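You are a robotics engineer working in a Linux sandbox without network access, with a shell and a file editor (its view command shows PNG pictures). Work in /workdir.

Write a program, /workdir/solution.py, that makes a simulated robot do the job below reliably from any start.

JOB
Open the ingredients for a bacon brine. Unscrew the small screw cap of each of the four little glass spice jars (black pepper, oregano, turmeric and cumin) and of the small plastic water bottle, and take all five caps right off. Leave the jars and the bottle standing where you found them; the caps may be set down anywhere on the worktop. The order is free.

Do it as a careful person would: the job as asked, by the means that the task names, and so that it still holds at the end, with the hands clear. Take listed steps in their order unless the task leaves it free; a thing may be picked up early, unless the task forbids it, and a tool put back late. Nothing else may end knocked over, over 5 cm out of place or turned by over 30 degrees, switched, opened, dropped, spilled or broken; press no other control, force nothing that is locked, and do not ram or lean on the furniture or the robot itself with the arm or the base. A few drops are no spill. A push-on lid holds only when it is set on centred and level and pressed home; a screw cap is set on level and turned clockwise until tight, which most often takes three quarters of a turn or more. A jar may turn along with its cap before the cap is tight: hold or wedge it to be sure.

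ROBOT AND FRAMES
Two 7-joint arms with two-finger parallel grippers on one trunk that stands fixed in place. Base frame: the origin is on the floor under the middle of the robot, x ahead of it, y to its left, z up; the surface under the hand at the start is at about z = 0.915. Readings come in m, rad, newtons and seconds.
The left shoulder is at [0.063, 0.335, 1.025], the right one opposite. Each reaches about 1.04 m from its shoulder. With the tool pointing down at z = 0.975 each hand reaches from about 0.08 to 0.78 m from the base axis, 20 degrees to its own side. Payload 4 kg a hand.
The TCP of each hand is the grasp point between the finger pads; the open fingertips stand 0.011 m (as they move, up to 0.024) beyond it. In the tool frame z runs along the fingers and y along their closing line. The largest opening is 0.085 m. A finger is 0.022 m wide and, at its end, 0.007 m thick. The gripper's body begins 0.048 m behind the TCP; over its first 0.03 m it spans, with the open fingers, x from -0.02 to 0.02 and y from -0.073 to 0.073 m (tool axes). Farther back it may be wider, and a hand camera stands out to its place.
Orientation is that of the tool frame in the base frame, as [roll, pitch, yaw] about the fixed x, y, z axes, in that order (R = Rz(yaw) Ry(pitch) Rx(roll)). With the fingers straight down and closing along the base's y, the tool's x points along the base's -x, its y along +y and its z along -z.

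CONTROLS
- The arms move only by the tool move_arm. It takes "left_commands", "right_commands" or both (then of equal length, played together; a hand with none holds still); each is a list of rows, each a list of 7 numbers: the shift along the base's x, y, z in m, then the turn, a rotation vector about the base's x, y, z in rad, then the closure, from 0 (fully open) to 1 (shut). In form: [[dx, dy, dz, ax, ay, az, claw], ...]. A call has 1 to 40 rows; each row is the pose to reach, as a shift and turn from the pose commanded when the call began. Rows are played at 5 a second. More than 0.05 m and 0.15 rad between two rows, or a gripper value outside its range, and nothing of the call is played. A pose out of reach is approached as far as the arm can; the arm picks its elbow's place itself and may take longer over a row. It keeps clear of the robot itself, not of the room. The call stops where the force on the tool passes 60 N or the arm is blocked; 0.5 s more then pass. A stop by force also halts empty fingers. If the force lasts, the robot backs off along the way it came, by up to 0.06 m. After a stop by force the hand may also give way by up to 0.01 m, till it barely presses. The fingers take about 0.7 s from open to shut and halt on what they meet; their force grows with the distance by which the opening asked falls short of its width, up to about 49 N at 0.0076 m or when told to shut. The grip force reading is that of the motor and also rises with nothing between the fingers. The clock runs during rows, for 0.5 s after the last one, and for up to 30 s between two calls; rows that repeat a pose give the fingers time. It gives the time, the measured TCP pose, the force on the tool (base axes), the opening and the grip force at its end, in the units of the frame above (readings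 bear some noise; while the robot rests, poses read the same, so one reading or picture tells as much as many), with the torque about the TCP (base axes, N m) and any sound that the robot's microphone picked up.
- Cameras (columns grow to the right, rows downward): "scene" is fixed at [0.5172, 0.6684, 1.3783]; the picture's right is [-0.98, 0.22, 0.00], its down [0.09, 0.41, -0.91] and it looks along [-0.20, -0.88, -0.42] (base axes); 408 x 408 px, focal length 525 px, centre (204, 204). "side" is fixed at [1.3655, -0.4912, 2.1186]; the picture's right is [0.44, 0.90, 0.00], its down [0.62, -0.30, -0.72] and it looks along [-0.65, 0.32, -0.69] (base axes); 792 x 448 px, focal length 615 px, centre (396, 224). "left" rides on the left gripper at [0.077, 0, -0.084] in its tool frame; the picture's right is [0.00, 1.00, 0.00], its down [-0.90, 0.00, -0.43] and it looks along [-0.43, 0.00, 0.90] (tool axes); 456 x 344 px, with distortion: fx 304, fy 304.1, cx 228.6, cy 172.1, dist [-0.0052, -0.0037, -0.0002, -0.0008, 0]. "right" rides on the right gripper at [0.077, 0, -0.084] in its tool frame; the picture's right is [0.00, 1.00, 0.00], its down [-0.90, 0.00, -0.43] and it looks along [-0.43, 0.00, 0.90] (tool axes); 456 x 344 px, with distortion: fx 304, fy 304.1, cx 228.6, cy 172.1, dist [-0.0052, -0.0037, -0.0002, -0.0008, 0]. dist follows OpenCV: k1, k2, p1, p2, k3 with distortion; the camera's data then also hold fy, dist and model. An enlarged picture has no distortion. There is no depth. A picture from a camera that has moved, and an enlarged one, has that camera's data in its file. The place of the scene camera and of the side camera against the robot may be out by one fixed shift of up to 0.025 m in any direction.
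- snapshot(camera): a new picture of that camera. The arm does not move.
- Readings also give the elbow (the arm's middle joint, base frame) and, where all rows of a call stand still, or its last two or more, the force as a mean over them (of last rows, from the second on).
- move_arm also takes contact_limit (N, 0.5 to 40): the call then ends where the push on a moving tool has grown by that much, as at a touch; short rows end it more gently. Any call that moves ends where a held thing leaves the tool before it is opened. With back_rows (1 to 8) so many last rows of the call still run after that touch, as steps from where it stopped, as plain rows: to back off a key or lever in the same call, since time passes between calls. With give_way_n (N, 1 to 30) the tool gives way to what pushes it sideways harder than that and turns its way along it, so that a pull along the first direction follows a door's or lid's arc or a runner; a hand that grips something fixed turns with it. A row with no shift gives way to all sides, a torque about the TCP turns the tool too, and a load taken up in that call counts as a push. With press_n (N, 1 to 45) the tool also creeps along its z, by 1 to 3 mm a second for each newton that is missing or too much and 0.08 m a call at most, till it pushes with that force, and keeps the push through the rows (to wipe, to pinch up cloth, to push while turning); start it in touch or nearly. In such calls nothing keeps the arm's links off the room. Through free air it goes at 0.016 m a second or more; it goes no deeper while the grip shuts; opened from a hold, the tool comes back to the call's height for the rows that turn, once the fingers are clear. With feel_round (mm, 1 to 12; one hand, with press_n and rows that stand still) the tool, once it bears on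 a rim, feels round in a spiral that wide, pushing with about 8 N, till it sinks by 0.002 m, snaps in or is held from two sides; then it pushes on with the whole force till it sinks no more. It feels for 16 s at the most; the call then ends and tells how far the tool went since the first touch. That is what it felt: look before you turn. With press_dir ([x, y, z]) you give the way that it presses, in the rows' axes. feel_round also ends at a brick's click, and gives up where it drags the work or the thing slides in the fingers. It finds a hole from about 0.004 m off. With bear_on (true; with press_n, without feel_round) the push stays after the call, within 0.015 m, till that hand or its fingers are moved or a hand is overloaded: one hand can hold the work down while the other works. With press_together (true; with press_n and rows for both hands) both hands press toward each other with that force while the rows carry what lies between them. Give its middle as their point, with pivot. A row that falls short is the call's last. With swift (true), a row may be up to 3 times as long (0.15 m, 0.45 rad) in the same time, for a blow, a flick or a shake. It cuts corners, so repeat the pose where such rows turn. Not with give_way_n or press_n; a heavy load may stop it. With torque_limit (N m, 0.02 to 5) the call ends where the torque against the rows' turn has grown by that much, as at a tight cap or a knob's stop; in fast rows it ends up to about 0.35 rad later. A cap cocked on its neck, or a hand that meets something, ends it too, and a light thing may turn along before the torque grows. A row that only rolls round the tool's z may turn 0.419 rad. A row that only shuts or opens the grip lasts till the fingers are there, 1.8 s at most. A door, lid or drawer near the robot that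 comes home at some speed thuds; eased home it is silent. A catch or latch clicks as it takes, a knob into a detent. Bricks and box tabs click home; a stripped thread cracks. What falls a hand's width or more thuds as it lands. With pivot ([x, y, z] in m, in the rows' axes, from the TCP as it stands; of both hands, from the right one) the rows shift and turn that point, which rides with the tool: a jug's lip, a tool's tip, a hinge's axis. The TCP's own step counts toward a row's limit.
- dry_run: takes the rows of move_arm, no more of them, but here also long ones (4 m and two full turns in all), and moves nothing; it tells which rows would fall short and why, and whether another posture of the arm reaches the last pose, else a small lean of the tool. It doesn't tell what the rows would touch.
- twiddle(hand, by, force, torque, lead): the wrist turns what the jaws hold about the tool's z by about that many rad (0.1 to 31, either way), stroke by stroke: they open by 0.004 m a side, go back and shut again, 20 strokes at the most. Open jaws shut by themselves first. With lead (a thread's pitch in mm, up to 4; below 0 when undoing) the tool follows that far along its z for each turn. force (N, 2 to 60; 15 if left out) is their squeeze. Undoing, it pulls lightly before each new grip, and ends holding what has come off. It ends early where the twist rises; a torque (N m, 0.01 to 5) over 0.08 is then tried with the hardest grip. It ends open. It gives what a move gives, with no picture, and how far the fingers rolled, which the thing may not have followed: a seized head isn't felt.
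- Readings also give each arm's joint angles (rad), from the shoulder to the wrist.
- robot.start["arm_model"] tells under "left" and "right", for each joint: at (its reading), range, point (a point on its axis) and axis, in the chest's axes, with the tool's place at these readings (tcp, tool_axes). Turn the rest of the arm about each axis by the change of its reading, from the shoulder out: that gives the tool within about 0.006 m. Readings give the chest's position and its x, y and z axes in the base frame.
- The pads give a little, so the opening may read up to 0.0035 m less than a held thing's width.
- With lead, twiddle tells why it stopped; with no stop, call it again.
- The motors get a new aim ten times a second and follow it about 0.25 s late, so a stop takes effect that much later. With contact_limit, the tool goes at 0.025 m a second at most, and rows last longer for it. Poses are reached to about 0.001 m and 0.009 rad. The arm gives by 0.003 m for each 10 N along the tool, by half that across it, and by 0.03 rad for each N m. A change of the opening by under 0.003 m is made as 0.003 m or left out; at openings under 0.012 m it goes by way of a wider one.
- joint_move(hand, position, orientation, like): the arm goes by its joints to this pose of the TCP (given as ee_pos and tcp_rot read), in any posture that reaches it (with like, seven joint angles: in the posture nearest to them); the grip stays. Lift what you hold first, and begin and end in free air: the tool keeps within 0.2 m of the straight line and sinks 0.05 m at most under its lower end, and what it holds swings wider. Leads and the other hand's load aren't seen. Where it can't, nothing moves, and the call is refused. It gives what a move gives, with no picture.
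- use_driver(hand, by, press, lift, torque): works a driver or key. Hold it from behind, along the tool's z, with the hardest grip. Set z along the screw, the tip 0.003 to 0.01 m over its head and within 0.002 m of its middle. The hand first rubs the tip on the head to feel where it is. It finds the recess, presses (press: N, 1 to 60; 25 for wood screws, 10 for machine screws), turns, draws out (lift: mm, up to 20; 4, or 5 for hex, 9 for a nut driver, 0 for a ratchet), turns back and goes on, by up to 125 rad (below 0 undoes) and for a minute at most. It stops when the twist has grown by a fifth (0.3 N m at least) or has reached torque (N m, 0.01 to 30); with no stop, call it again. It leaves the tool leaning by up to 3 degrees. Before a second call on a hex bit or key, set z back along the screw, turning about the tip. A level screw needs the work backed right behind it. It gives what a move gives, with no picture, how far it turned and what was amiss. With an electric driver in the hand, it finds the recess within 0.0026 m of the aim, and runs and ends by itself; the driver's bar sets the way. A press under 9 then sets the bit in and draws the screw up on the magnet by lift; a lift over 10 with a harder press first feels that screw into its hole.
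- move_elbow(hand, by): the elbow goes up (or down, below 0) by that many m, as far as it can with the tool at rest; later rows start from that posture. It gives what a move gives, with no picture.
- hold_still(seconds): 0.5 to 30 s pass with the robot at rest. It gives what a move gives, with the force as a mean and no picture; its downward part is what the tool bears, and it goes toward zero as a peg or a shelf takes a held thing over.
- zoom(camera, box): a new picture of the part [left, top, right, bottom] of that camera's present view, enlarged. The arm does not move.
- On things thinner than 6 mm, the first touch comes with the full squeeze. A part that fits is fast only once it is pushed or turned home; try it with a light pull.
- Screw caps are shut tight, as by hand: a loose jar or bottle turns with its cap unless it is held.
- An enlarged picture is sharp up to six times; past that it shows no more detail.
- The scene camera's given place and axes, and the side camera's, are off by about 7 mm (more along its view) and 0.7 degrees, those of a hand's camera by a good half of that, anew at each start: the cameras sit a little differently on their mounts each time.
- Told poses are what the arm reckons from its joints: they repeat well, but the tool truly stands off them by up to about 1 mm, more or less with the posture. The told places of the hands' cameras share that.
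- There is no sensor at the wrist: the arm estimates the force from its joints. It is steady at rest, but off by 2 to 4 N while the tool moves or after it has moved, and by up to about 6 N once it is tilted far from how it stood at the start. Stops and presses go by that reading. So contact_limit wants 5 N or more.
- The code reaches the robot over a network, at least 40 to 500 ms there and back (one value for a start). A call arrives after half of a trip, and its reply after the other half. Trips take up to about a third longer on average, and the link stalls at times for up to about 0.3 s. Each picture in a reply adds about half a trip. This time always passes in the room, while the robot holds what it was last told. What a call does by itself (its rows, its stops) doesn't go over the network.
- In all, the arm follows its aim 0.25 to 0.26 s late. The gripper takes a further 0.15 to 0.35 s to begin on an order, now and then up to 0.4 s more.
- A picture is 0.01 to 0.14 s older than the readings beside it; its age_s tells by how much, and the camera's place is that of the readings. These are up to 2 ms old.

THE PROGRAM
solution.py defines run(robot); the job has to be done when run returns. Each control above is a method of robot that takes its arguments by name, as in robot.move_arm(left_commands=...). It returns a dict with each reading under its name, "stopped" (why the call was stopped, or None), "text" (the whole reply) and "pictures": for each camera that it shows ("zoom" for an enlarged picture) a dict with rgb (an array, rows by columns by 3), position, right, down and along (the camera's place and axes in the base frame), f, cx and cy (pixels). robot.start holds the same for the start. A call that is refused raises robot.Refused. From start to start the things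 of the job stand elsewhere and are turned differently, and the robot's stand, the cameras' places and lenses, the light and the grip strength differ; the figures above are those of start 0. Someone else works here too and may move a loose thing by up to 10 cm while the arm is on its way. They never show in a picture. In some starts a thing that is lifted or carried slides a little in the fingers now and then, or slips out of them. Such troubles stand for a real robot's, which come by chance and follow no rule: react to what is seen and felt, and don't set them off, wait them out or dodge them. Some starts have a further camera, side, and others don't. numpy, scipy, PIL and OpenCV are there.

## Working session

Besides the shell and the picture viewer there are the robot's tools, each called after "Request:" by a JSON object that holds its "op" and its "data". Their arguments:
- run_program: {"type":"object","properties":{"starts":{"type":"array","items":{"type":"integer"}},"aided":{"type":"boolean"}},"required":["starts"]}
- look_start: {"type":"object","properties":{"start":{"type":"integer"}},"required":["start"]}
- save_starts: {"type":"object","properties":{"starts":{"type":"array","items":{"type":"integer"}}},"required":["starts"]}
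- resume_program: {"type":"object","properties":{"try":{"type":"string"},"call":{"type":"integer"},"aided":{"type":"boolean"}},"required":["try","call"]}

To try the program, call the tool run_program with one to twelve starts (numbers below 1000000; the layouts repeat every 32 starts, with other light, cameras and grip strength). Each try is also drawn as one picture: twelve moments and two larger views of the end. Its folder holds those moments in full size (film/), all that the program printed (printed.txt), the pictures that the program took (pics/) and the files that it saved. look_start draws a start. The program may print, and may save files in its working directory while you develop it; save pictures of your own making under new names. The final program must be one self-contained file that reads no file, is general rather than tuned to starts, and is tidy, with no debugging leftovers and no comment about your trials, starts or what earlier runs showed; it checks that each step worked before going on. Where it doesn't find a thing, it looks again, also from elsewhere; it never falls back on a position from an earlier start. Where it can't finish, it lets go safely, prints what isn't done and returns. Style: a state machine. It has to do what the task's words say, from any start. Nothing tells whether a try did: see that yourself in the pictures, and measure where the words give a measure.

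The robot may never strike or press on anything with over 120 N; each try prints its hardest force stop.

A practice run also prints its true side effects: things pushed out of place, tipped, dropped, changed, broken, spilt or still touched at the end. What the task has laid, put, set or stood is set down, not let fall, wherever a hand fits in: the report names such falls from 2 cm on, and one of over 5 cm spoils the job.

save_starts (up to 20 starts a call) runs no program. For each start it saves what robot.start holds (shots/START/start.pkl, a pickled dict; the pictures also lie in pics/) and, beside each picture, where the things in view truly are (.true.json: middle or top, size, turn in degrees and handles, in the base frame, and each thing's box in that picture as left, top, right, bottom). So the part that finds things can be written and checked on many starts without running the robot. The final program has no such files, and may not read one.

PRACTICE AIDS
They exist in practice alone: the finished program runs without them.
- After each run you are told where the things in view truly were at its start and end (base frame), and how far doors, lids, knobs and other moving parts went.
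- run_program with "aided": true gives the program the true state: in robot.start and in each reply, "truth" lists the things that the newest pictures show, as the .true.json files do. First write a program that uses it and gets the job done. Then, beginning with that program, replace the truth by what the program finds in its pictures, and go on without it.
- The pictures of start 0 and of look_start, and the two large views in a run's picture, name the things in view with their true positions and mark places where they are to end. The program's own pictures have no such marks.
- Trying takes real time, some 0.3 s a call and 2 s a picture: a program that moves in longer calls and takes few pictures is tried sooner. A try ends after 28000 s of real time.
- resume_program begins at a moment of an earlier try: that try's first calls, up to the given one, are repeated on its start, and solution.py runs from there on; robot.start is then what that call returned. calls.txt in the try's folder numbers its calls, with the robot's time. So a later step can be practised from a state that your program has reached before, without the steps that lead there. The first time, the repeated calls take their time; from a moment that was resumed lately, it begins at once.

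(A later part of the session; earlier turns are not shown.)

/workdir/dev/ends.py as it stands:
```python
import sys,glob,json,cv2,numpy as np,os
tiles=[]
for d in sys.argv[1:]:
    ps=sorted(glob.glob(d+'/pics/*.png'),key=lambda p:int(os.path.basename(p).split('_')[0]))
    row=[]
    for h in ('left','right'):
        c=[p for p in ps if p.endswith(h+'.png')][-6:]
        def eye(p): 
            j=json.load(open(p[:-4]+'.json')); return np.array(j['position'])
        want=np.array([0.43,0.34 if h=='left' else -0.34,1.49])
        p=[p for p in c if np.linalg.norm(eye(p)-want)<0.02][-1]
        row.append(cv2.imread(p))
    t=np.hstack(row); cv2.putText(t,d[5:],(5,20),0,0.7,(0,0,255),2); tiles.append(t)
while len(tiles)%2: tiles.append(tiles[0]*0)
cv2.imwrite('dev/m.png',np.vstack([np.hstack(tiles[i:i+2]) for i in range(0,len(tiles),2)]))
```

View /workdir/dev/m1.png

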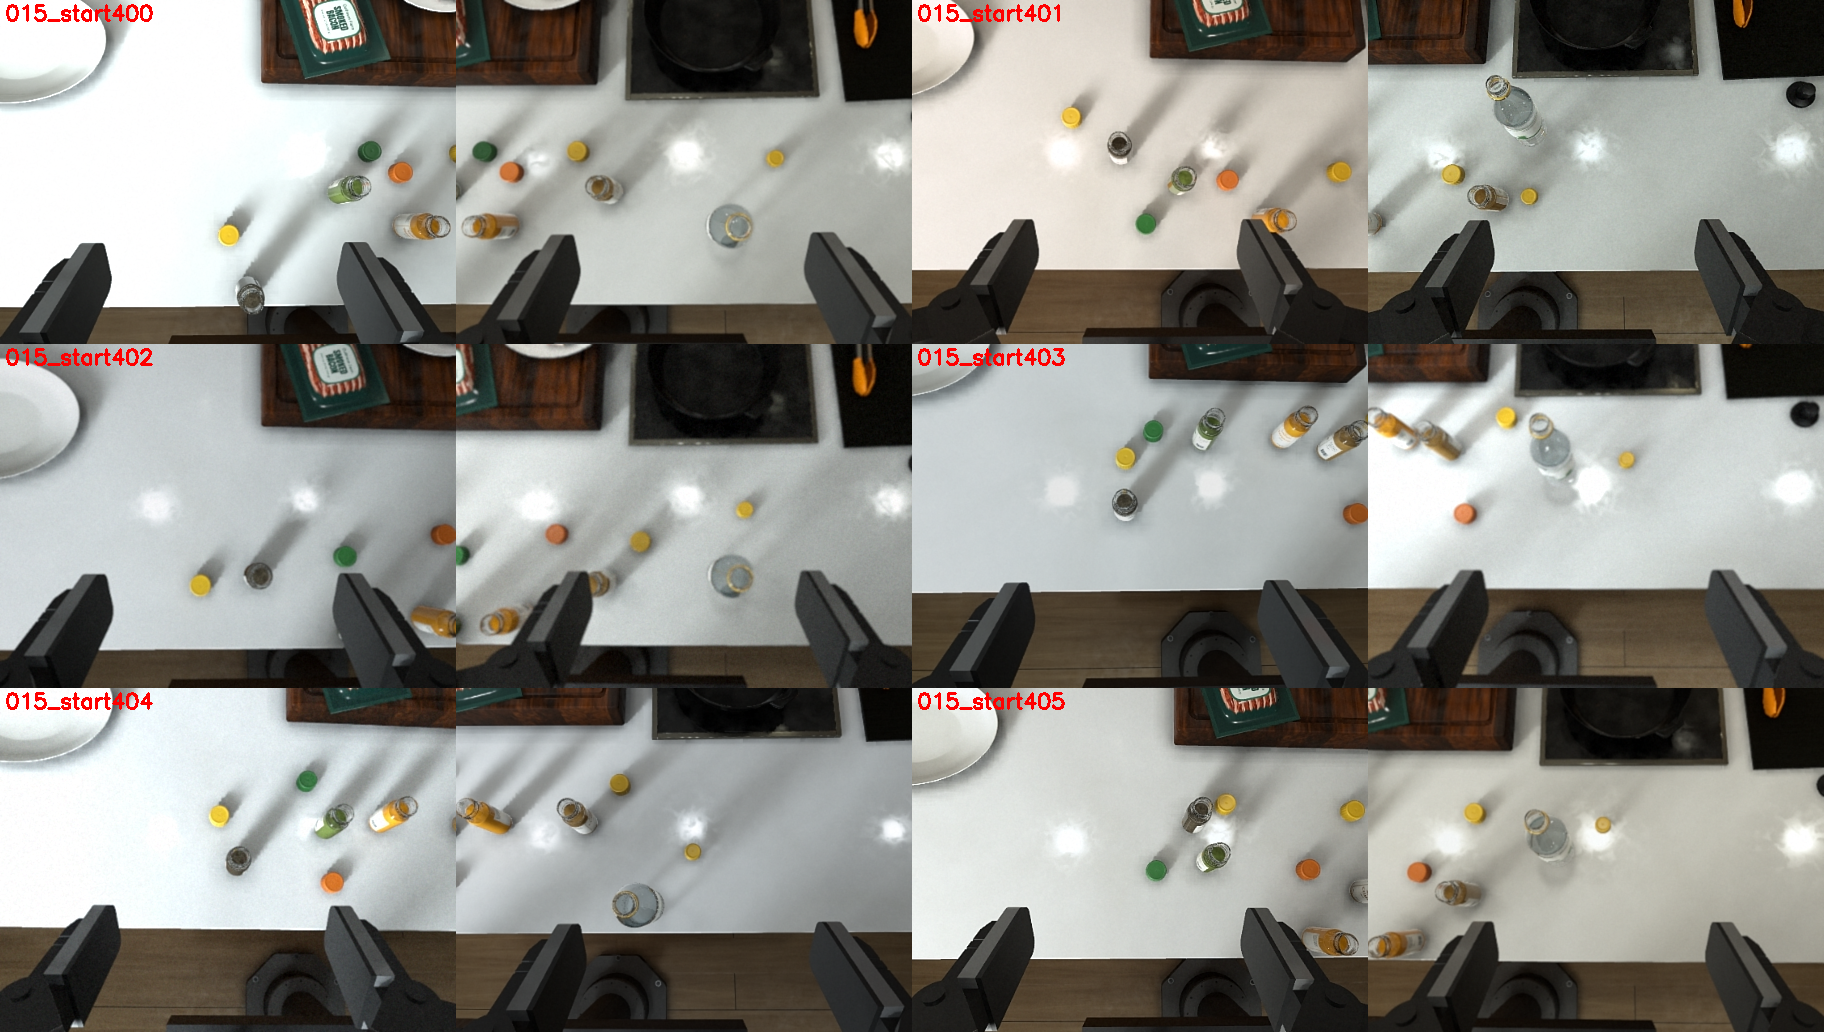

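View /workdir/dev/m2.png

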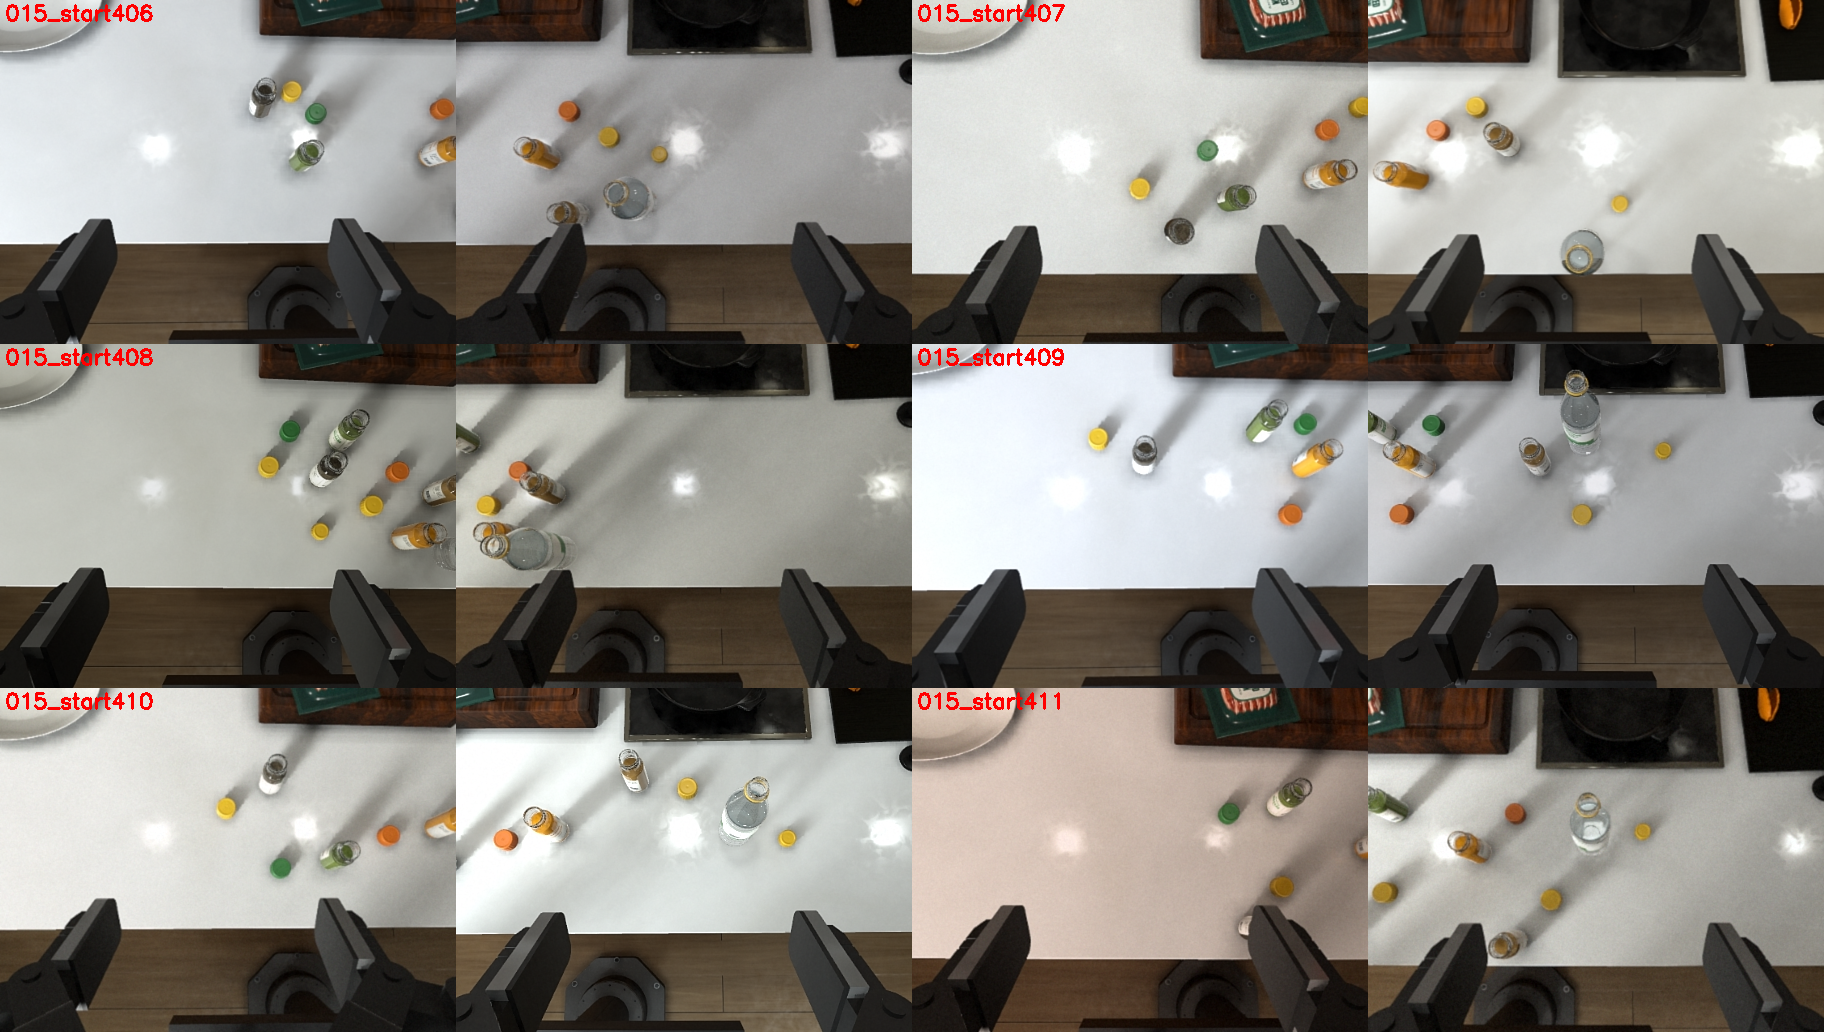

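Request:
{"op": "run_program", "data": {"starts": [412,413,414,415,416,417,418,419,420,421]}}

```text
start 412: the program ran to its end; ended at 903 s after 428 calls; force stops 0; side effects: none; picture: runs/016_start412/film.png
truly, at the start (base frame, m): spice jar middle [0.469, -0.117, 0.965], turned -1.0 degrees; spice jar middle [0.431, 0.243, 0.965], turned -30.0 degrees; spice jar middle [0.615, 0.074, 0.965], turned 18.0 degrees; spice jar middle [0.548, -0.166, 0.965], turned 90.0 degrees; water bottle middle [0.544, -0.342, 1.021], turned 88.0 degrees; lid middle [0.469, -0.117, 1.009], turned -1.0 degrees; lid middle [0.431, 0.243, 1.009], turned -30.0 degrees; lid middle [0.544, -0.342, 1.125], turned 88.0 degrees; lid middle [0.548, -0.166, 1.009], turned 90.0 degrees; lid middle [0.615, 0.074, 1.009], turned 18.0 degrees
truly, at the end (base frame, m): spice jar middle [0.469, -0.118, 0.965], turned -2.0 degrees; spice jar middle [0.431, 0.243, 0.965], turned -29.0 degrees; spice jar middle [0.615, 0.074, 0.965], turned 18.0 degrees; spice jar middle [0.549, -0.166, 0.965], turned 91.0 degrees; water bottle middle [0.544, -0.342, 1.021], turned 88.0 degrees
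truly, parts that move: disposer button slides from 0 (shut) to 6 (open) mm: -0 at the start, -0 to -0 on the way, -0 at the end
opened the yellow-capped spice jar at [0.58, -0.18]
opened the orange-capped spice jar at [0.47, -0.12]
opened the yellow-capped water bottle at [0.54, -0.34]
opened the green-capped spice jar at [0.61, 0.07]
opened the yellow-capped spice jar at [0.43, 0.24]
All five caps are off and lie on the worktop.

start 413: the program ran to its end; ended at 790 s after 394 calls; force stops 0; side effects: none; picture: runs/016_start413/film.png
truly, at the start (base frame, m): spice jar middle [0.435, -0.125, 0.965], turned 83.0 degrees; spice jar middle [0.564, 0.249, 0.965], turned 103.0 degrees; spice jar middle [0.603, 0.008, 0.965], turned 174.0 degrees; spice jar middle [0.595, -0.274, 0.965], turned -105.0 degrees; water bottle middle [0.451, -0.398, 1.021], turned -96.0 degrees; lid middle [0.451, -0.398, 1.125], turned -96.0 degrees; lid middle [0.435, -0.125, 1.009], turned 83.0 degrees; lid middle [0.564, 0.249, 1.009], turned 103.0 degrees; lid middle [0.603, 0.008, 1.009], turned 174.0 degrees; lid middle [0.595, -0.274, 1.009], turned -105.0 degrees
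truly, at the end (base frame, m): spice jar middle [0.435, -0.125, 0.965], turned 83.0 degrees; spice jar middle [0.564, 0.251, 0.965], turned 104.0 degrees; spice jar middle [0.603, 0.01, 0.965], turned 175.0 degrees; spice jar middle [0.595, -0.273, 0.965], turned -105.0 degrees; water bottle middle [0.451, -0.398, 1.021], turned -95.0 degrees
truly, parts that move: disposer button slides from 0 (shut) to 6 (open) mm: -0 at the start, -0 to -0 on the way, -0 at the end
opened the yellow-capped spice jar at [0.6, -0.27]
opened the yellow-capped water bottle at [0.45, -0.4]
opened the green-capped spice jar at [0.6, 0.01]
opened the orange-capped spice jar at [0.43, -0.12]
opened the yellow-capped spice jar at [0.56, 0.25]
All five caps are off and lie on the worktop.

start 414: the program ran to its end; ended at 689 s after 380 calls; force stops 0; side effects: none; picture: runs/016_start414/film.png
truly, at the start (base frame, m): spice jar middle [0.518, -0.027, 0.965], turned 44.0 degrees; spice jar middle [0.488, 0.235, 0.965], turned 151.0 degrees; spice jar middle [0.402, 0.145, 0.965], turned 26.0 degrees; spice jar middle [0.394, -0.208, 0.965], turned -97.0 degrees; water bottle middle [0.574, -0.305, 1.021], turned 32.0 degrees; lid middle [0.394, -0.208, 1.009], turned -97.0 degrees; lid middle [0.402, 0.145, 1.009], turned 26.0 degrees; lid middle [0.488, 0.235, 1.009], turned 151.0 degrees; lid middle [0.574, -0.305, 1.125], turned 32.0 degrees; lid middle [0.518, -0.027, 1.009], turned 44.0 degrees
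truly, at the end (base frame, m): spice jar middle [0.518, -0.027, 0.965], turned 45.0 degrees; spice jar middle [0.488, 0.235, 0.965], turned 151.0 degrees; spice jar middle [0.401, 0.145, 0.965], turned 26.0 degrees; spice jar middle [0.395, -0.207, 0.965], turned -96.0 degrees; water bottle middle [0.574, -0.305, 1.021], turned 32.0 degrees; lid middle [0.473, -0.388, 0.921], turned -29.0 degrees; lid middle [0.471, 0.334, 0.924], turned 111.0 degrees
opened the yellow-capped spice jar at [0.49, 0.24]
opened the green-capped spice jar at [0.4, 0.15]
opened the yellow-capped spice jar at [0.39, -0.21]
opened the yellow-capped water bottle at [0.57, -0.3]
opened the orange-capped spice jar at [0.52, -0.03]
All five caps are off and lie on the worktop.

start 415: the program ran to its end; ended at 775 s after 388 calls; force stops 0; side effects: none; picture: runs/016_start415/film.png
truly, at the start (base frame, m): spice jar middle [0.413, -0.082, 0.965], turned -109.0 degrees; spice jar middle [0.56, 0.31, 0.965], turned -118.0 degrees; spice jar middle [0.447, 0.076, 0.965], turned -177.0 degrees; spice jar middle [0.639, -0.153, 0.965], turned -10.0 degrees; water bottle middle [0.464, -0.22, 1.021], turned 92.0 degrees; lid middle [0.464, -0.22, 1.125], turned 92.0 degrees; lid middle [0.447, 0.076, 1.009], turned -177.0 degrees; lid middle [0.413, -0.082, 1.009], turned -109.0 degrees; lid middle [0.56, 0.31, 1.009], turned -118.0 degrees; lid middle [0.639, -0.153, 1.009], turned -10.0 degrees
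truly, at the end (base frame, m): spice jar middle [0.413, -0.083, 0.965], turned -109.0 degrees; spice jar middle [0.56, 0.31, 0.965], turned -118.0 degrees; spice jar middle [0.447, 0.076, 0.965], turned -176.0 degrees; spice jar middle [0.639, -0.153, 0.965], turned -10.0 degrees; water bottle middle [0.464, -0.22, 1.021], turned 92.0 degrees
opened the yellow-capped water bottle at [0.46, -0.22]
opened the orange-capped spice jar at [0.42, -0.08]
opened the green-capped spice jar at [0.45, 0.08]
opened the yellow-capped spice jar at [0.64, -0.15]
opened the yellow-capped spice jar at [0.56, 0.31]
All five caps are off and lie on the worktop.

start 416: the program ran to its end; ended at 697 s after 372 calls; force stops 0; side effects: none; picture: runs/016_start416/film.png
truly, at the start (base frame, m): spice jar middle [0.572, 0.018, 0.965], turned 99.0 degrees; spice jar middle [0.553, 0.199, 0.965], turned 115.0 degrees; spice jar middle [0.413, 0.073, 0.965], turned 102.0 degrees; spice jar middle [0.584, -0.138, 0.965], turned 63.0 degrees; water bottle middle [0.359, -0.216, 1.021], turned 74.0 degrees; lid middle [0.359, -0.216, 1.125], turned 74.0 degrees; lid middle [0.413, 0.073, 1.009], turned 102.0 degrees; lid middle [0.553, 0.199, 1.009], turned 115.0 degrees; lid middle [0.584, -0.138, 1.009], turned 63.0 degrees; lid middle [0.572, 0.018, 1.009], turned 99.0 degrees
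truly, at the end (base frame, m): spice jar middle [0.572, 0.018, 0.965], turned 98.0 degrees; spice jar middle [0.553, 0.199, 0.965], turned 115.0 degrees; spice jar middle [0.413, 0.073, 0.965], turned 103.0 degrees; spice jar middle [0.584, -0.137, 0.965], turned 65.0 degrees; water bottle middle [0.359, -0.217, 1.021], turned 75.0 degrees; lid middle [0.424, -0.33, 0.921], turned -31.0 degrees
opened the yellow-capped spice jar at [0.58, -0.14]
opened the orange-capped spice jar at [0.57, 0.02]
opened the green-capped spice jar at [0.41, 0.07]
opened the yellow-capped spice jar at [0.55, 0.2]
opened the yellow-capped water bottle at [0.36, -0.22]
All five caps are off and lie on the worktop.

start 417: the program ran to its end; ended at 811 s after 395 calls; force stops 0; side effects: none; picture: runs/016_start417/film.png
truly, at the start (base frame, m): spice jar middle [0.504, -0.006, 0.965], turned 97.0 degrees; spice jar middle [0.467, 0.33, 0.965], turned 56.0 degrees; spice jar middle [0.387, 0.213, 0.965], turned 35.0 degrees; spice jar middle [0.32, -0.126, 0.965], turned 118.0 degrees; water bottle middle [0.514, -0.259, 1.021], turned 135.0 degrees; lid middle [0.32, -0.126, 1.009], turned 118.0 degrees; lid middle [0.514, -0.259, 1.125], turned 135.0 degrees; lid middle [0.387, 0.213, 1.009], turned 35.0 degrees; lid middle [0.504, -0.006, 1.009], turned 97.0 degrees; lid middle [0.467, 0.33, 1.009], turned 56.0 degrees
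truly, at the end (base frame, m): spice jar middle [0.504, -0.006, 0.965], turned 97.0 degrees; spice jar middle [0.466, 0.33, 0.965], turned 56.0 degrees; spice jar middle [0.386, 0.213, 0.965], turned 36.0 degrees; spice jar middle [0.319, -0.126, 0.965], turned 118.0 degrees; water bottle middle [0.513, -0.259, 1.021], turned 135.0 degrees; lid middle [0.517, 0.417, 0.924], turned 16.0 degrees; lid middle [0.414, -0.342, 0.921], turned 74.0 degrees
opened the green-capped spice jar at [0.39, 0.21]
opened the yellow-capped spice jar at [0.47, 0.33]
opened the orange-capped spice jar at [0.5, -0.01]
opened the yellow-capped spice jar at [0.32, -0.13]
opened the yellow-capped water bottle at [0.51, -0.26]
All five caps are off and lie on the worktop.

start 418: the program ran to its end; ended at 752 s after 377 calls; force stops 0; side effects: none; picture: runs/016_start418/film.png
truly, at the start (base frame, m): spice jar middle [0.644, -0.048, 0.965], turned -58.0 degrees; spice jar middle [0.594, 0.296, 0.965], turned -94.0 degrees; spice jar middle [0.548, 0.084, 0.965], turned -44.0 degrees; spice jar middle [0.602, -0.166, 0.965], turned 111.0 degrees; water bottle middle [0.662, -0.264, 1.021], turned -161.0 degrees; lid middle [0.548, 0.084, 1.009], turned -44.0 degrees; lid middle [0.602, -0.166, 1.009], turned 111.0 degrees; lid middle [0.662, -0.264, 1.125], turned -161.0 degrees; lid middle [0.594, 0.296, 1.009], turned -94.0 degrees; lid middle [0.644, -0.048, 1.009], turned -58.0 degrees
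truly, at the end (base frame, m): spice jar middle [0.645, -0.048, 0.965], turned -57.0 degrees; spice jar middle [0.594, 0.296, 0.965], turned -94.0 degrees; spice jar middle [0.548, 0.084, 0.965], turned -44.0 degrees; spice jar middle [0.601, -0.165, 0.965], turned 114.0 degrees; water bottle middle [0.662, -0.264, 1.021], turned -161.0 degrees
opened the yellow-capped spice jar at [0.6, -0.16]
opened the yellow-capped water bottle at [0.66, -0.26]
opened the orange-capped spice jar at [0.65, -0.05]
opened the green-capped spice jar at [0.55, 0.08]
opened the yellow-capped spice jar at [0.6, 0.3]
All five caps are off and lie on the worktop.

start 419: the program ran to its end; ended at 703 s after 371 calls; force stops 0; side effects: none; picture: runs/016_start419/film.png
truly, at the start (base frame, m): spice jar middle [0.37, -0.058, 0.965], turned -88.0 degrees; spice jar middle [0.38, 0.169, 0.965], turned 88.0 degrees; spice jar middle [0.469, 0.082, 0.965], turned -127.0 degrees; spice jar middle [0.561, -0.125, 0.965], turned 83.0 degrees; water bottle middle [0.496, -0.311, 1.021], turned -88.0 degrees; lid middle [0.38, 0.169, 1.009], turned 88.0 degrees; lid middle [0.496, -0.311, 1.125], turned -88.0 degrees; lid middle [0.37, -0.058, 1.009], turned -88.0 degrees; lid middle [0.469, 0.082, 1.009], turned -127.0 degrees; lid middle [0.561, -0.125, 1.009], turned 83.0 degrees
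truly, at the end (base frame, m): spice jar middle [0.37, -0.058, 0.965], turned -87.0 degrees; spice jar middle [0.379, 0.169, 0.965], turned 87.0 degrees; spice jar middle [0.469, 0.083, 0.965], turned -126.0 degrees; spice jar middle [0.561, -0.125, 0.965], turned 84.0 degrees; water bottle middle [0.495, -0.312, 1.021], turned -89.0 degrees; lid middle [0.512, -0.411, 0.921], turned -149.0 degrees
opened the green-capped spice jar at [0.47, 0.08]
opened the yellow-capped spice jar at [0.38, 0.17]
opened the orange-capped spice jar at [0.37, -0.06]
opened the yellow-capped spice jar at [0.56, -0.12]
opened the yellow-capped water bottle at [0.49, -0.31]
All five caps are off and lie on the worktop.

start 420: the program ran to its end; ended at 775 s after 390 calls; force stops 0; side effects: none; picture: runs/016_start420/film.png
truly, at the start (base frame, m): spice jar middle [0.631, -0.057, 0.965], turned -100.0 degrees; spice jar middle [0.432, 0.176, 0.965], turned 160.0 degrees; spice jar middle [0.604, 0.07, 0.965], turned 99.0 degrees; spice jar middle [0.591, -0.27, 0.965], turned -118.0 degrees; water bottle middle [0.53, -0.379, 1.021], turned -16.0 degrees; lid middle [0.432, 0.176, 1.009], turned 160.0 degrees; lid middle [0.53, -0.379, 1.125], turned -16.0 degrees; lid middle [0.604, 0.07, 1.009], turned 99.0 degrees; lid middle [0.591, -0.27, 1.009], turned -118.0 degrees; lid middle [0.631, -0.057, 1.009], turned -100.0 degrees
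truly, at the end (base frame, m): spice jar middle [0.632, -0.056, 0.965], turned -100.0 degrees; spice jar middle [0.431, 0.176, 0.965], turned 160.0 degrees; spice jar middle [0.604, 0.072, 0.965], turned 101.0 degrees; spice jar middle [0.593, -0.267, 0.965], turned -117.0 degrees; water bottle middle [0.531, -0.378, 1.021], turned -15.0 degrees
truly, parts that move: disposer button slides from 0 (shut) to 6 (open) mm: -0 at the start, -0 to -0 on the way, -0 at the end; soap pump slides from 0 (shut) to 14 (open) mm: -0 at the start, -0 to -0 on the way, -0 at the end
opened the yellow-capped spice jar at [0.59, -0.26]
opened the yellow-capped water bottle at [0.53, -0.38]
opened the green-capped spice jar at [0.6, 0.07]
opened the orange-capped spice jar at [0.63, -0.05]
opened the yellow-capped spice jar at [0.43, 0.18]
All five caps are off and lie on the worktop.

start 421: the program ran to its end; ended at 853 s after 403 calls; force stops 0; side effects: none; picture: runs/016_start421/film.png
truly, at the start (base frame, m): spice jar middle [0.553, 0.003, 0.965], turned 130.0 degrees; spice jar middle [0.424, 0.34, 0.965], turned 10.0 degrees; spice jar middle [0.429, 0.086, 0.965], turned -78.0 degrees; spice jar middle [0.419, -0.218, 0.965], turned -100.0 degrees; water bottle middle [0.611, -0.399, 1.021], turned -30.0 degrees; lid middle [0.419, -0.218, 1.009], turned -100.0 degrees; lid middle [0.429, 0.086, 1.009], turned -78.0 degrees; lid middle [0.424, 0.34, 1.009], turned 10.0 degrees; lid middle [0.553, 0.003, 1.009], turned 130.0 degrees; lid middle [0.611, -0.399, 1.125], turned -30.0 degrees
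truly, at the end (base frame, m): spice jar middle [0.553, 0.004, 0.965], turned 130.0 degrees; spice jar middle [0.424, 0.34, 0.965], turned 10.0 degrees; spice jar middle [0.428, 0.086, 0.965], turned -76.0 degrees; spice jar middle [0.419, -0.218, 0.965], turned -99.0 degrees; water bottle middle [0.611, -0.399, 1.021], turned -30.0 degrees; lid middle [0.5, 0.405, 0.924], turned -29.0 degrees
truly, parts that move: disposer button slides from 0 (shut) to 6 (open) mm: -0 at the start, -0 to -0 on the way, -0 at the end
opened the green-capped spice jar at [0.43, 0.09]
opened the orange-capped spice jar at [0.55, 0.0]
opened the yellow-capped spice jar at [0.42, 0.34]
opened the yellow-capped spice jar at [0.42, -0.22]
opened the yellow-capped water bottle at [0.61, -0.4]
All five caps are off and lie on the worktop.
```

Request:
{"op": "run_program", "data": {"starts": [422,423,424,425,426,427,428,429,430,431]}}

```text
start 422: the program ran to its end; ended at 735 s after 386 calls; force stops 0; side effects: none; picture: runs/017_start422/film.png
truly, at the start (base frame, m): spice jar middle [0.468, -0.046, 0.965], turned -85.0 degrees; spice jar middle [0.586, 0.172, 0.965], turned -29.0 degrees; spice jar middle [0.365, 0.117, 0.965], turned 148.0 degrees; spice jar middle [0.38, -0.077, 0.965], turned 136.0 degrees; water bottle middle [0.545, -0.289, 1.021], turned -13.0 degrees; lid middle [0.365, 0.117, 1.009], turned 148.0 degrees; lid middle [0.38, -0.077, 1.009], turned 136.0 degrees; lid middle [0.545, -0.289, 1.125], turned -13.0 degrees; lid middle [0.468, -0.046, 1.009], turned -85.0 degrees; lid middle [0.586, 0.172, 1.009], turned -29.0 degrees
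truly, at the end (base frame, m): spice jar middle [0.468, -0.046, 0.965], turned -85.0 degrees; spice jar middle [0.586, 0.171, 0.965], turned -28.0 degrees; spice jar middle [0.365, 0.117, 0.965], turned 148.0 degrees; spice jar middle [0.38, -0.078, 0.965], turned 144.0 degrees; water bottle middle [0.545, -0.289, 1.021], turned -13.0 degrees; lid middle [0.522, -0.418, 0.921], turned -73.0 degrees
truly, parts that move: disposer button slides from 0 (shut) to 6 (open) mm: -0 at the start, -0 to -0 on the way, -0 at the end
opened the yellow-capped spice jar at [0.38, -0.08]
opened the orange-capped spice jar at [0.47, -0.05]
opened the green-capped spice jar at [0.36, 0.12]
opened the yellow-capped spice jar at [0.59, 0.17]
opened the yellow-capped water bottle at [0.54, -0.29]
All five caps are off and lie on the worktop.

start 423: the program ran to its end; ended at 692 s after 367 calls; force stops 0; side effects: none; picture: runs/017_start423/film.png
truly, at the start (base frame, m): spice jar middle [0.41, -0.06, 0.965], turned 26.0 degrees; spice jar middle [0.377, 0.237, 0.965], turned 58.0 degrees; spice jar middle [0.42, 0.129, 0.965], turned -142.0 degrees; spice jar middle [0.374, -0.237, 0.965], turned 132.0 degrees; water bottle middle [0.567, -0.4, 1.021], turned -29.0 degrees; lid middle [0.374, -0.237, 1.009], turned 132.0 degrees; lid middle [0.42, 0.129, 1.009], turned -142.0 degrees; lid middle [0.41, -0.06, 1.009], turned 26.0 degrees; lid middle [0.377, 0.237, 1.009], turned 58.0 degrees; lid middle [0.567, -0.4, 1.125], turned -29.0 degrees
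truly, at the end (base frame, m): spice jar middle [0.409, -0.06, 0.965], turned 26.0 degrees; spice jar middle [0.376, 0.237, 0.965], turned 57.0 degrees; spice jar middle [0.419, 0.129, 0.965], turned -141.0 degrees; spice jar middle [0.373, -0.236, 0.965], turned 131.0 degrees; water bottle middle [0.567, -0.4, 1.021], turned -29.0 degrees; lid middle [0.421, -0.321, 0.924], turned 91.0 degrees
truly, parts that move: soap pump slides from 0 (shut) to 14 (open) mm: -0 at the start, -0 to -0 on the way, -0 at the end; disposer button slides from 0 (shut) to 6 (open) mm: -0 at the start, -0 to -0 on the way, -0 at the end
opened the yellow-capped spice jar at [0.38, 0.24]
opened the green-capped spice jar at [0.42, 0.13]
opened the yellow-capped spice jar at [0.37, -0.24]
opened the orange-capped spice jar at [0.41, -0.06]
opened the yellow-capped water bottle at [0.57, -0.4]
All five caps are off and lie on the worktop.

start 424: the program ran to its end; ended at 836 s after 398 calls; force stops 0; side effects: none; picture: runs/017_start424/film.png
truly, at the start (base frame, m): spice jar middle [0.43, -0.027, 0.965], turned 122.0 degrees; spice jar middle [0.395, 0.23, 0.965], turned 107.0 degrees; spice jar middle [0.443, 0.093, 0.965], turned 2.0 degrees; spice jar middle [0.511, -0.198, 0.965], turned 131.0 degrees; water bottle middle [0.558, -0.309, 1.021], turned 78.0 degrees; lid middle [0.443, 0.093, 1.009], turned 2.0 degrees; lid middle [0.395, 0.23, 1.009], turned 107.0 degrees; lid middle [0.43, -0.027, 1.009], turned 122.0 degrees; lid middle [0.558, -0.309, 1.125], turned 78.0 degrees; lid middle [0.511, -0.198, 1.009], turned 131.0 degrees
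truly, at the end (base frame, m): spice jar middle [0.43, -0.027, 0.965], turned 122.0 degrees; spice jar middle [0.395, 0.23, 0.965], turned 107.0 degrees; spice jar middle [0.443, 0.093, 0.965], turned 2.0 degrees; spice jar middle [0.511, -0.198, 0.965], turned 132.0 degrees; water bottle middle [0.558, -0.309, 1.021], turned 79.0 degrees; lid middle [0.459, -0.393, 0.921], turned 19.0 degrees
opened the yellow-capped spice jar at [0.51, -0.2]
opened the yellow-capped water bottle at [0.56, -0.31]
opened the green-capped spice jar at [0.44, 0.09]
opened the orange-capped spice jar at [0.43, -0.03]
opened the yellow-capped spice jar at [0.4, 0.23]
All five caps are off and lie on the worktop.

start 425: the program ran to its end; ended at 779 s after 367 calls; force stops 0; side effects: none; picture: runs/017_start425/film.png
truly, at the start (base frame, m): spice jar middle [0.489, 0.044, 0.965], turned -105.0 degrees; spice jar middle [0.558, 0.419, 0.965], turned -8.0 degrees; spice jar middle [0.478, 0.169, 0.965], turned 32.0 degrees; spice jar middle [0.376, -0.112, 0.965], turned -138.0 degrees; water bottle middle [0.399, -0.335, 1.021], turned -141.0 degrees; lid middle [0.376, -0.112, 1.009], turned -138.0 degrees; lid middle [0.478, 0.169, 1.009], turned 32.0 degrees; lid middle [0.399, -0.335, 1.125], turned -141.0 degrees; lid middle [0.489, 0.044, 1.009], turned -105.0 degrees; lid middle [0.558, 0.419, 1.009], turned -8.0 degrees
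truly, at the end (base frame, m): spice jar middle [0.489, 0.045, 0.965], turned -105.0 degrees; spice jar middle [0.558, 0.419, 0.965], turned -9.0 degrees; spice jar middle [0.478, 0.169, 0.965], turned 32.0 degrees; spice jar middle [0.376, -0.112, 0.965], turned -137.0 degrees; water bottle middle [0.399, -0.335, 1.021], turned -141.0 degrees; lid middle [0.499, -0.417, 0.921], turned 113.0 degrees
truly, parts that move: disposer button slides from 0 (shut) to 6 (open) mm: -0 at the start, -0 to -0 on the way, -0 at the end
opened the green-capped spice jar at [0.48, 0.17]
opened the orange-capped spice jar at [0.49, 0.05]
opened the yellow-capped spice jar at [0.38, -0.11]
opened the yellow-capped water bottle at [0.4, -0.33]
opened the yellow-capped spice jar at [0.56, 0.42]
All five caps are off and lie on the worktop.

start 426: the program ran to its end; ended at 713 s after 388 calls; force stops 0; side effects: none; picture: runs/017_start426/film.png
truly, at the start (base frame, m): spice jar middle [0.544, 0.02, 0.965], turned 174.0 degrees; spice jar middle [0.584, 0.184, 0.965], turned -173.0 degrees; spice jar middle [0.453, 0.119, 0.965], turned 60.0 degrees; spice jar middle [0.434, -0.198, 0.965], turned -30.0 degrees; water bottle middle [0.647, -0.348, 1.021], turned -153.0 degrees; lid middle [0.453, 0.119, 1.009], turned 60.0 degrees; lid middle [0.434, -0.198, 1.009], turned -30.0 degrees; lid middle [0.544, 0.02, 1.009], turned 174.0 degrees; lid middle [0.584, 0.184, 1.009], turned -173.0 degrees; lid middle [0.647, -0.348, 1.125], turned -153.0 degrees
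truly, at the end (base frame, m): spice jar middle [0.544, 0.021, 0.965], turned 175.0 degrees; spice jar middle [0.584, 0.184, 0.965], turned -174.0 degrees; spice jar middle [0.453, 0.12, 0.965], turned 60.0 degrees; spice jar middle [0.433, -0.197, 0.965], turned -26.0 degrees; water bottle middle [0.647, -0.349, 1.021], turned -154.0 degrees
opened the green-capped spice jar at [0.45, 0.12]
opened the orange-capped spice jar at [0.54, 0.02]
opened the yellow-capped spice jar at [0.58, 0.18]
opened the yellow-capped spice jar at [0.43, -0.2]
opened the yellow-capped water bottle at [0.65, -0.35]
All five caps are off and lie on the worktop.

start 427: the program ran to its end; ended at 712 s after 365 calls; force stops 0; side effects: none; picture: runs/017_start427/film.png
truly, at the start (base frame, m): spice jar middle [0.467, 0.023, 0.965], turned 72.0 degrees; spice jar middle [0.476, 0.318, 0.965], turned -16.0 degrees; spice jar middle [0.532, 0.185, 0.965], turned 152.0 degrees; spice jar middle [0.581, -0.176, 0.965], turned 179.0 degrees; water bottle middle [0.552, -0.358, 1.021], turned 114.0 degrees; lid middle [0.467, 0.023, 1.009], turned 72.0 degrees; lid middle [0.532, 0.185, 1.009], turned 152.0 degrees; lid middle [0.476, 0.318, 1.009], turned -16.0 degrees; lid middle [0.552, -0.358, 1.125], turned 114.0 degrees; lid middle [0.581, -0.176, 1.009], turned 179.0 degrees
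truly, at the end (base frame, m): spice jar middle [0.467, 0.022, 0.965], turned 71.0 degrees; spice jar middle [0.476, 0.318, 0.965], turned -16.0 degrees; spice jar middle [0.532, 0.185, 0.965], turned 151.0 degrees; spice jar middle [0.58, -0.176, 0.965], turned 179.0 degrees; water bottle middle [0.552, -0.359, 1.021], turned 113.0 degrees
truly, parts that move: disposer button slides from 0 (shut) to 6 (open) mm: -0 at the start, -0 to -0 on the way, -0 at the end; soap pump slides from 0 (shut) to 14 (open) mm: -0 at the start, -0 to -0 on the way, -0 at the end
opened the green-capped spice jar at [0.53, 0.18]
opened the yellow-capped spice jar at [0.48, 0.32]
opened the orange-capped spice jar at [0.47, 0.02]
opened the yellow-capped spice jar at [0.58, -0.18]
opened the yellow-capped water bottle at [0.55, -0.36]
All five caps are off and lie on the worktop.

start 428: the program ran to its end; ended at 767 s after 395 calls; force stops 0; side effects: none; picture: runs/017_start428/film.png
truly, at the start (base frame, m): spice jar middle [0.498, -0.082, 0.965], turned -34.0 degrees; spice jar middle [0.559, 0.116, 0.965], turned 147.0 degrees; spice jar middle [0.586, 0.043, 0.965], turned 6.0 degrees; spice jar middle [0.613, -0.192, 0.965], turned 163.0 degrees; water bottle middle [0.584, -0.377, 1.021], turned 35.0 degrees; lid middle [0.498, -0.082, 1.009], turned -34.0 degrees; lid middle [0.559, 0.116, 1.009], turned 147.0 degrees; lid middle [0.586, 0.043, 1.009], turned 6.0 degrees; lid middle [0.584, -0.377, 1.125], turned 35.0 degrees; lid middle [0.613, -0.192, 1.009], turned 163.0 degrees
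truly, at the end (base frame, m): spice jar middle [0.498, -0.083, 0.965], turned -35.0 degrees; spice jar middle [0.558, 0.115, 0.965], turned 147.0 degrees; spice jar middle [0.586, 0.043, 0.965], turned 5.0 degrees; spice jar middle [0.613, -0.193, 0.965], turned 163.0 degrees; water bottle middle [0.583, -0.379, 1.021], turned 34.0 degrees
opened the yellow-capped spice jar at [0.56, 0.12]
opened the green-capped spice jar at [0.54, 0.01]
opened the orange-capped spice jar at [0.5, -0.08]
opened the yellow-capped spice jar at [0.61, -0.19]
opened the yellow-capped water bottle at [0.58, -0.38]
All five caps are off and lie on the worktop.

start 429: the program ran to its end; ended at 747 s after 368 calls; force stops 0; side effects: none; picture: runs/017_start429/film.png
truly, at the start (base frame, m): spice jar middle [0.455, -0.053, 0.965], turned -163.0 degrees; spice jar middle [0.456, 0.298, 0.965], turned -131.0 degrees; spice jar middle [0.551, 0.189, 0.965], turned -59.0 degrees; spice jar middle [0.524, -0.201, 0.965], turned 140.0 degrees; water bottle middle [0.585, -0.322, 1.021], turned -18.0 degrees; lid middle [0.455, -0.053, 1.009], turned -163.0 degrees; lid middle [0.524, -0.201, 1.009], turned 140.0 degrees; lid middle [0.551, 0.189, 1.009], turned -59.0 degrees; lid middle [0.456, 0.298, 1.009], turned -131.0 degrees; lid middle [0.585, -0.322, 1.125], turned -18.0 degrees
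truly, at the end (base frame, m): spice jar middle [0.455, -0.053, 0.965], turned -163.0 degrees; spice jar middle [0.455, 0.299, 0.965], turned -127.0 degrees; spice jar middle [0.551, 0.189, 0.965], turned -59.0 degrees; spice jar middle [0.522, -0.2, 0.965], turned 144.0 degrees; water bottle middle [0.583, -0.322, 1.021], turned -18.0 degrees; lid middle [0.482, -0.405, 0.921], turned -77.0 degrees
truly, parts that move: disposer button slides from 0 (shut) to 6 (open) mm: -0 at the start, -0 to -0 on the way, -0 at the end
opened the yellow-capped spice jar at [0.52, -0.2]
opened the yellow-capped water bottle at [0.58, -0.32]
opened the green-capped spice jar at [0.55, 0.19]
opened the yellow-capped spice jar at [0.45, 0.3]
opened the orange-capped spice jar at [0.45, -0.05]
All five caps are off and lie on the worktop.

start 430: the program ran to its end; ended at 813 s after 368 calls; force stops 0; side effects: none; picture: runs/017_start430/film.png
truly, at the start (base frame, m): spice jar middle [0.634, -0.082, 0.965], turned -82.0 degrees; spice jar middle [0.418, 0.268, 0.965], turned 146.0 degrees; spice jar middle [0.486, 0.097, 0.965], turned 73.0 degrees; spice jar middle [0.545, -0.166, 0.965], turned -61.0 degrees; water bottle middle [0.574, -0.347, 1.021], turned -49.0 degrees; lid middle [0.486, 0.097, 1.009], turned 73.0 degrees; lid middle [0.418, 0.268, 1.009], turned 146.0 degrees; lid middle [0.574, -0.347, 1.125], turned -49.0 degrees; lid middle [0.545, -0.166, 1.009], turned -61.0 degrees; lid middle [0.634, -0.082, 1.009], turned -82.0 degrees
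truly, at the end (base frame, m): spice jar middle [0.634, -0.082, 0.965], turned -82.0 degrees; spice jar middle [0.418, 0.268, 0.965], turned 146.0 degrees; spice jar middle [0.486, 0.098, 0.965], turned 75.0 degrees; spice jar middle [0.545, -0.165, 0.965], turned -61.0 degrees; water bottle middle [0.574, -0.347, 1.021], turned -49.0 degrees
truly, parts that move: disposer button slides from 0 (shut) to 6 (open) mm: -0 at the start, -0 to -0 on the way, -0 at the end
opened the yellow-capped spice jar at [0.54, -0.16]
opened the orange-capped spice jar at [0.63, -0.08]
opened the green-capped spice jar at [0.49, 0.1]
opened the yellow-capped spice jar at [0.42, 0.27]
opened the yellow-capped water bottle at [0.57, -0.35]
All five caps are off and lie on the worktop.

start 431: the program ran to its end; ended at 747 s after 402 calls; force stops 0; side effects: none; picture: runs/017_start431/film.png
truly, at the start (base frame, m): spice jar middle [0.619, -0.026, 0.965], turned -43.0 degrees; spice jar middle [0.664, 0.257, 0.965], turned 107.0 degrees; spice jar middle [0.643, 0.042, 0.965], turned -6.0 degrees; spice jar middle [0.561, -0.137, 0.965], turned -121.0 degrees; water bottle middle [0.622, -0.249, 1.021], turned 83.0 degrees; lid middle [0.561, -0.137, 1.009], turned -121.0 degrees; lid middle [0.622, -0.249, 1.125], turned 83.0 degrees; lid middle [0.619, -0.026, 1.009], turned -43.0 degrees; lid middle [0.643, 0.042, 1.009], turned -6.0 degrees; lid middle [0.664, 0.257, 1.009], turned 107.0 degrees
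truly, at the end (base frame, m): spice jar middle [0.619, -0.027, 0.965], turned -42.0 degrees; spice jar middle [0.664, 0.257, 0.965], turned 108.0 degrees; spice jar middle [0.643, 0.041, 0.965], turned -6.0 degrees; spice jar middle [0.561, -0.137, 0.965], turned -121.0 degrees; water bottle middle [0.622, -0.25, 1.021], turned 83.0 degrees
opened the green-capped spice jar at [0.64, 0.04]
opened the orange-capped spice jar at [0.62, -0.03]
opened the yellow-capped spice jar at [0.56, -0.14]
opened the yellow-capped water bottle at [0.62, -0.25]
opened the yellow-capped spice jar at [0.66, 0.26]
All five caps are off and lie on the worktop.
```

```bash
cd /workdir && python3 dev/ends.py runs/016_start* && cp dev/m.png dev/m1.png && python3 dev/ends.py runs/017_start* && cp dev/m.png dev/m2.png; cmp solution.py runs/017_start431/solution.py && cmp solution.py runs/015_start400/solution.py && echo same; grep -n "open(\|pickle\|truth\|start [0-9]" solution.py; awk '{print $1,$2,$4}' runs/015_start408/calls.txt | sed -n '85,135p' | tr '\n' ';'; ls runs/015_start408/pics/*.png | xargs -n1 basename | tr '\n' ' '
```

```text
same
85 178.5 joint_move;86 179.8 move_arm;87 183.6 move_arm;88 185.2 move_arm;89 187.9 joint_move;90 195.7 joint_move;91 197.2 move_arm;92 200.3 joint_move;93 200.5 dry_run;94 201.7 hold_still;95 201.8 snapshot;96 203.3 hold_still;97 203.4 snapshot;98 206.8 joint_move;99 210.6 joint_move;100 211.4 move_arm;101 214.5 joint_move;102 215.7 hold_still;103 215.9 snapshot;104 221.4 joint_move;105 222.6 hold_still;106 222.8 snapshot;107 229.3 joint_move;108 230.5 hold_still;109 230.7 snapshot;110 239.5 joint_move;111 240.5 joint_move;112 242.0 move_arm;113 245.2 joint_move;114 246.3 hold_still;115 246.5 snapshot;116 252.0 joint_move;117 253.2 hold_still;118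 253.4 snapshot;119 259.9 joint_move;120 261.1 hold_still;121 261.2 snapshot;122 269.9 joint_move;123 274.3 move_arm;124 278.3 joint_move;125 286.0 joint_move;126 289.4 joint_move;127 290.2 move_arm;128 292.7 joint_move;129 292.9 dry_run;130 294.1 hold_still;131 294.2 snapshot;132 295.7 hold_still;133 295.9 snapshot;134 297.3 move_arm;135 298.5 hold_still;000_left.png 000_right.png 000_scene.png 000_side.png 007_left.png 011_left.png 015_left.png 022_right.png 026_right.png 030_right.png 043_left.png 045_right.png 049_left.png 051_right.png 055_left.png 057_right.png 066_left.png 070_left.png 105_left.png 120_left.png 122_right.png 129_left.png 133_left.png 136_left.png 143_right.png 147_right.png 150_right.png 164_left.png 166_right.png 169_left.png 171_right.png 175_left.png 177_right.png 185_left.png 188_left.png 215_left.png 230_left.png 232_right.png 235_left.png 237_right.png 240_left.png 243_right.png 250_right.png 253_right.png 301_right.png 314_left.png 316_right.png 319_left.png 321_right.png 325_left.png 327_right.png 334_left.png 337_left.png 384_left.png 397_left.png 399_right.png 402_left.png 404_right.png 407_left.png 409_right.png 417_left.png 420_left.png 458_left.png 469_left.png 472_left.png 475_left.png 481_right.png 484_right.png 487_right.png 
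```

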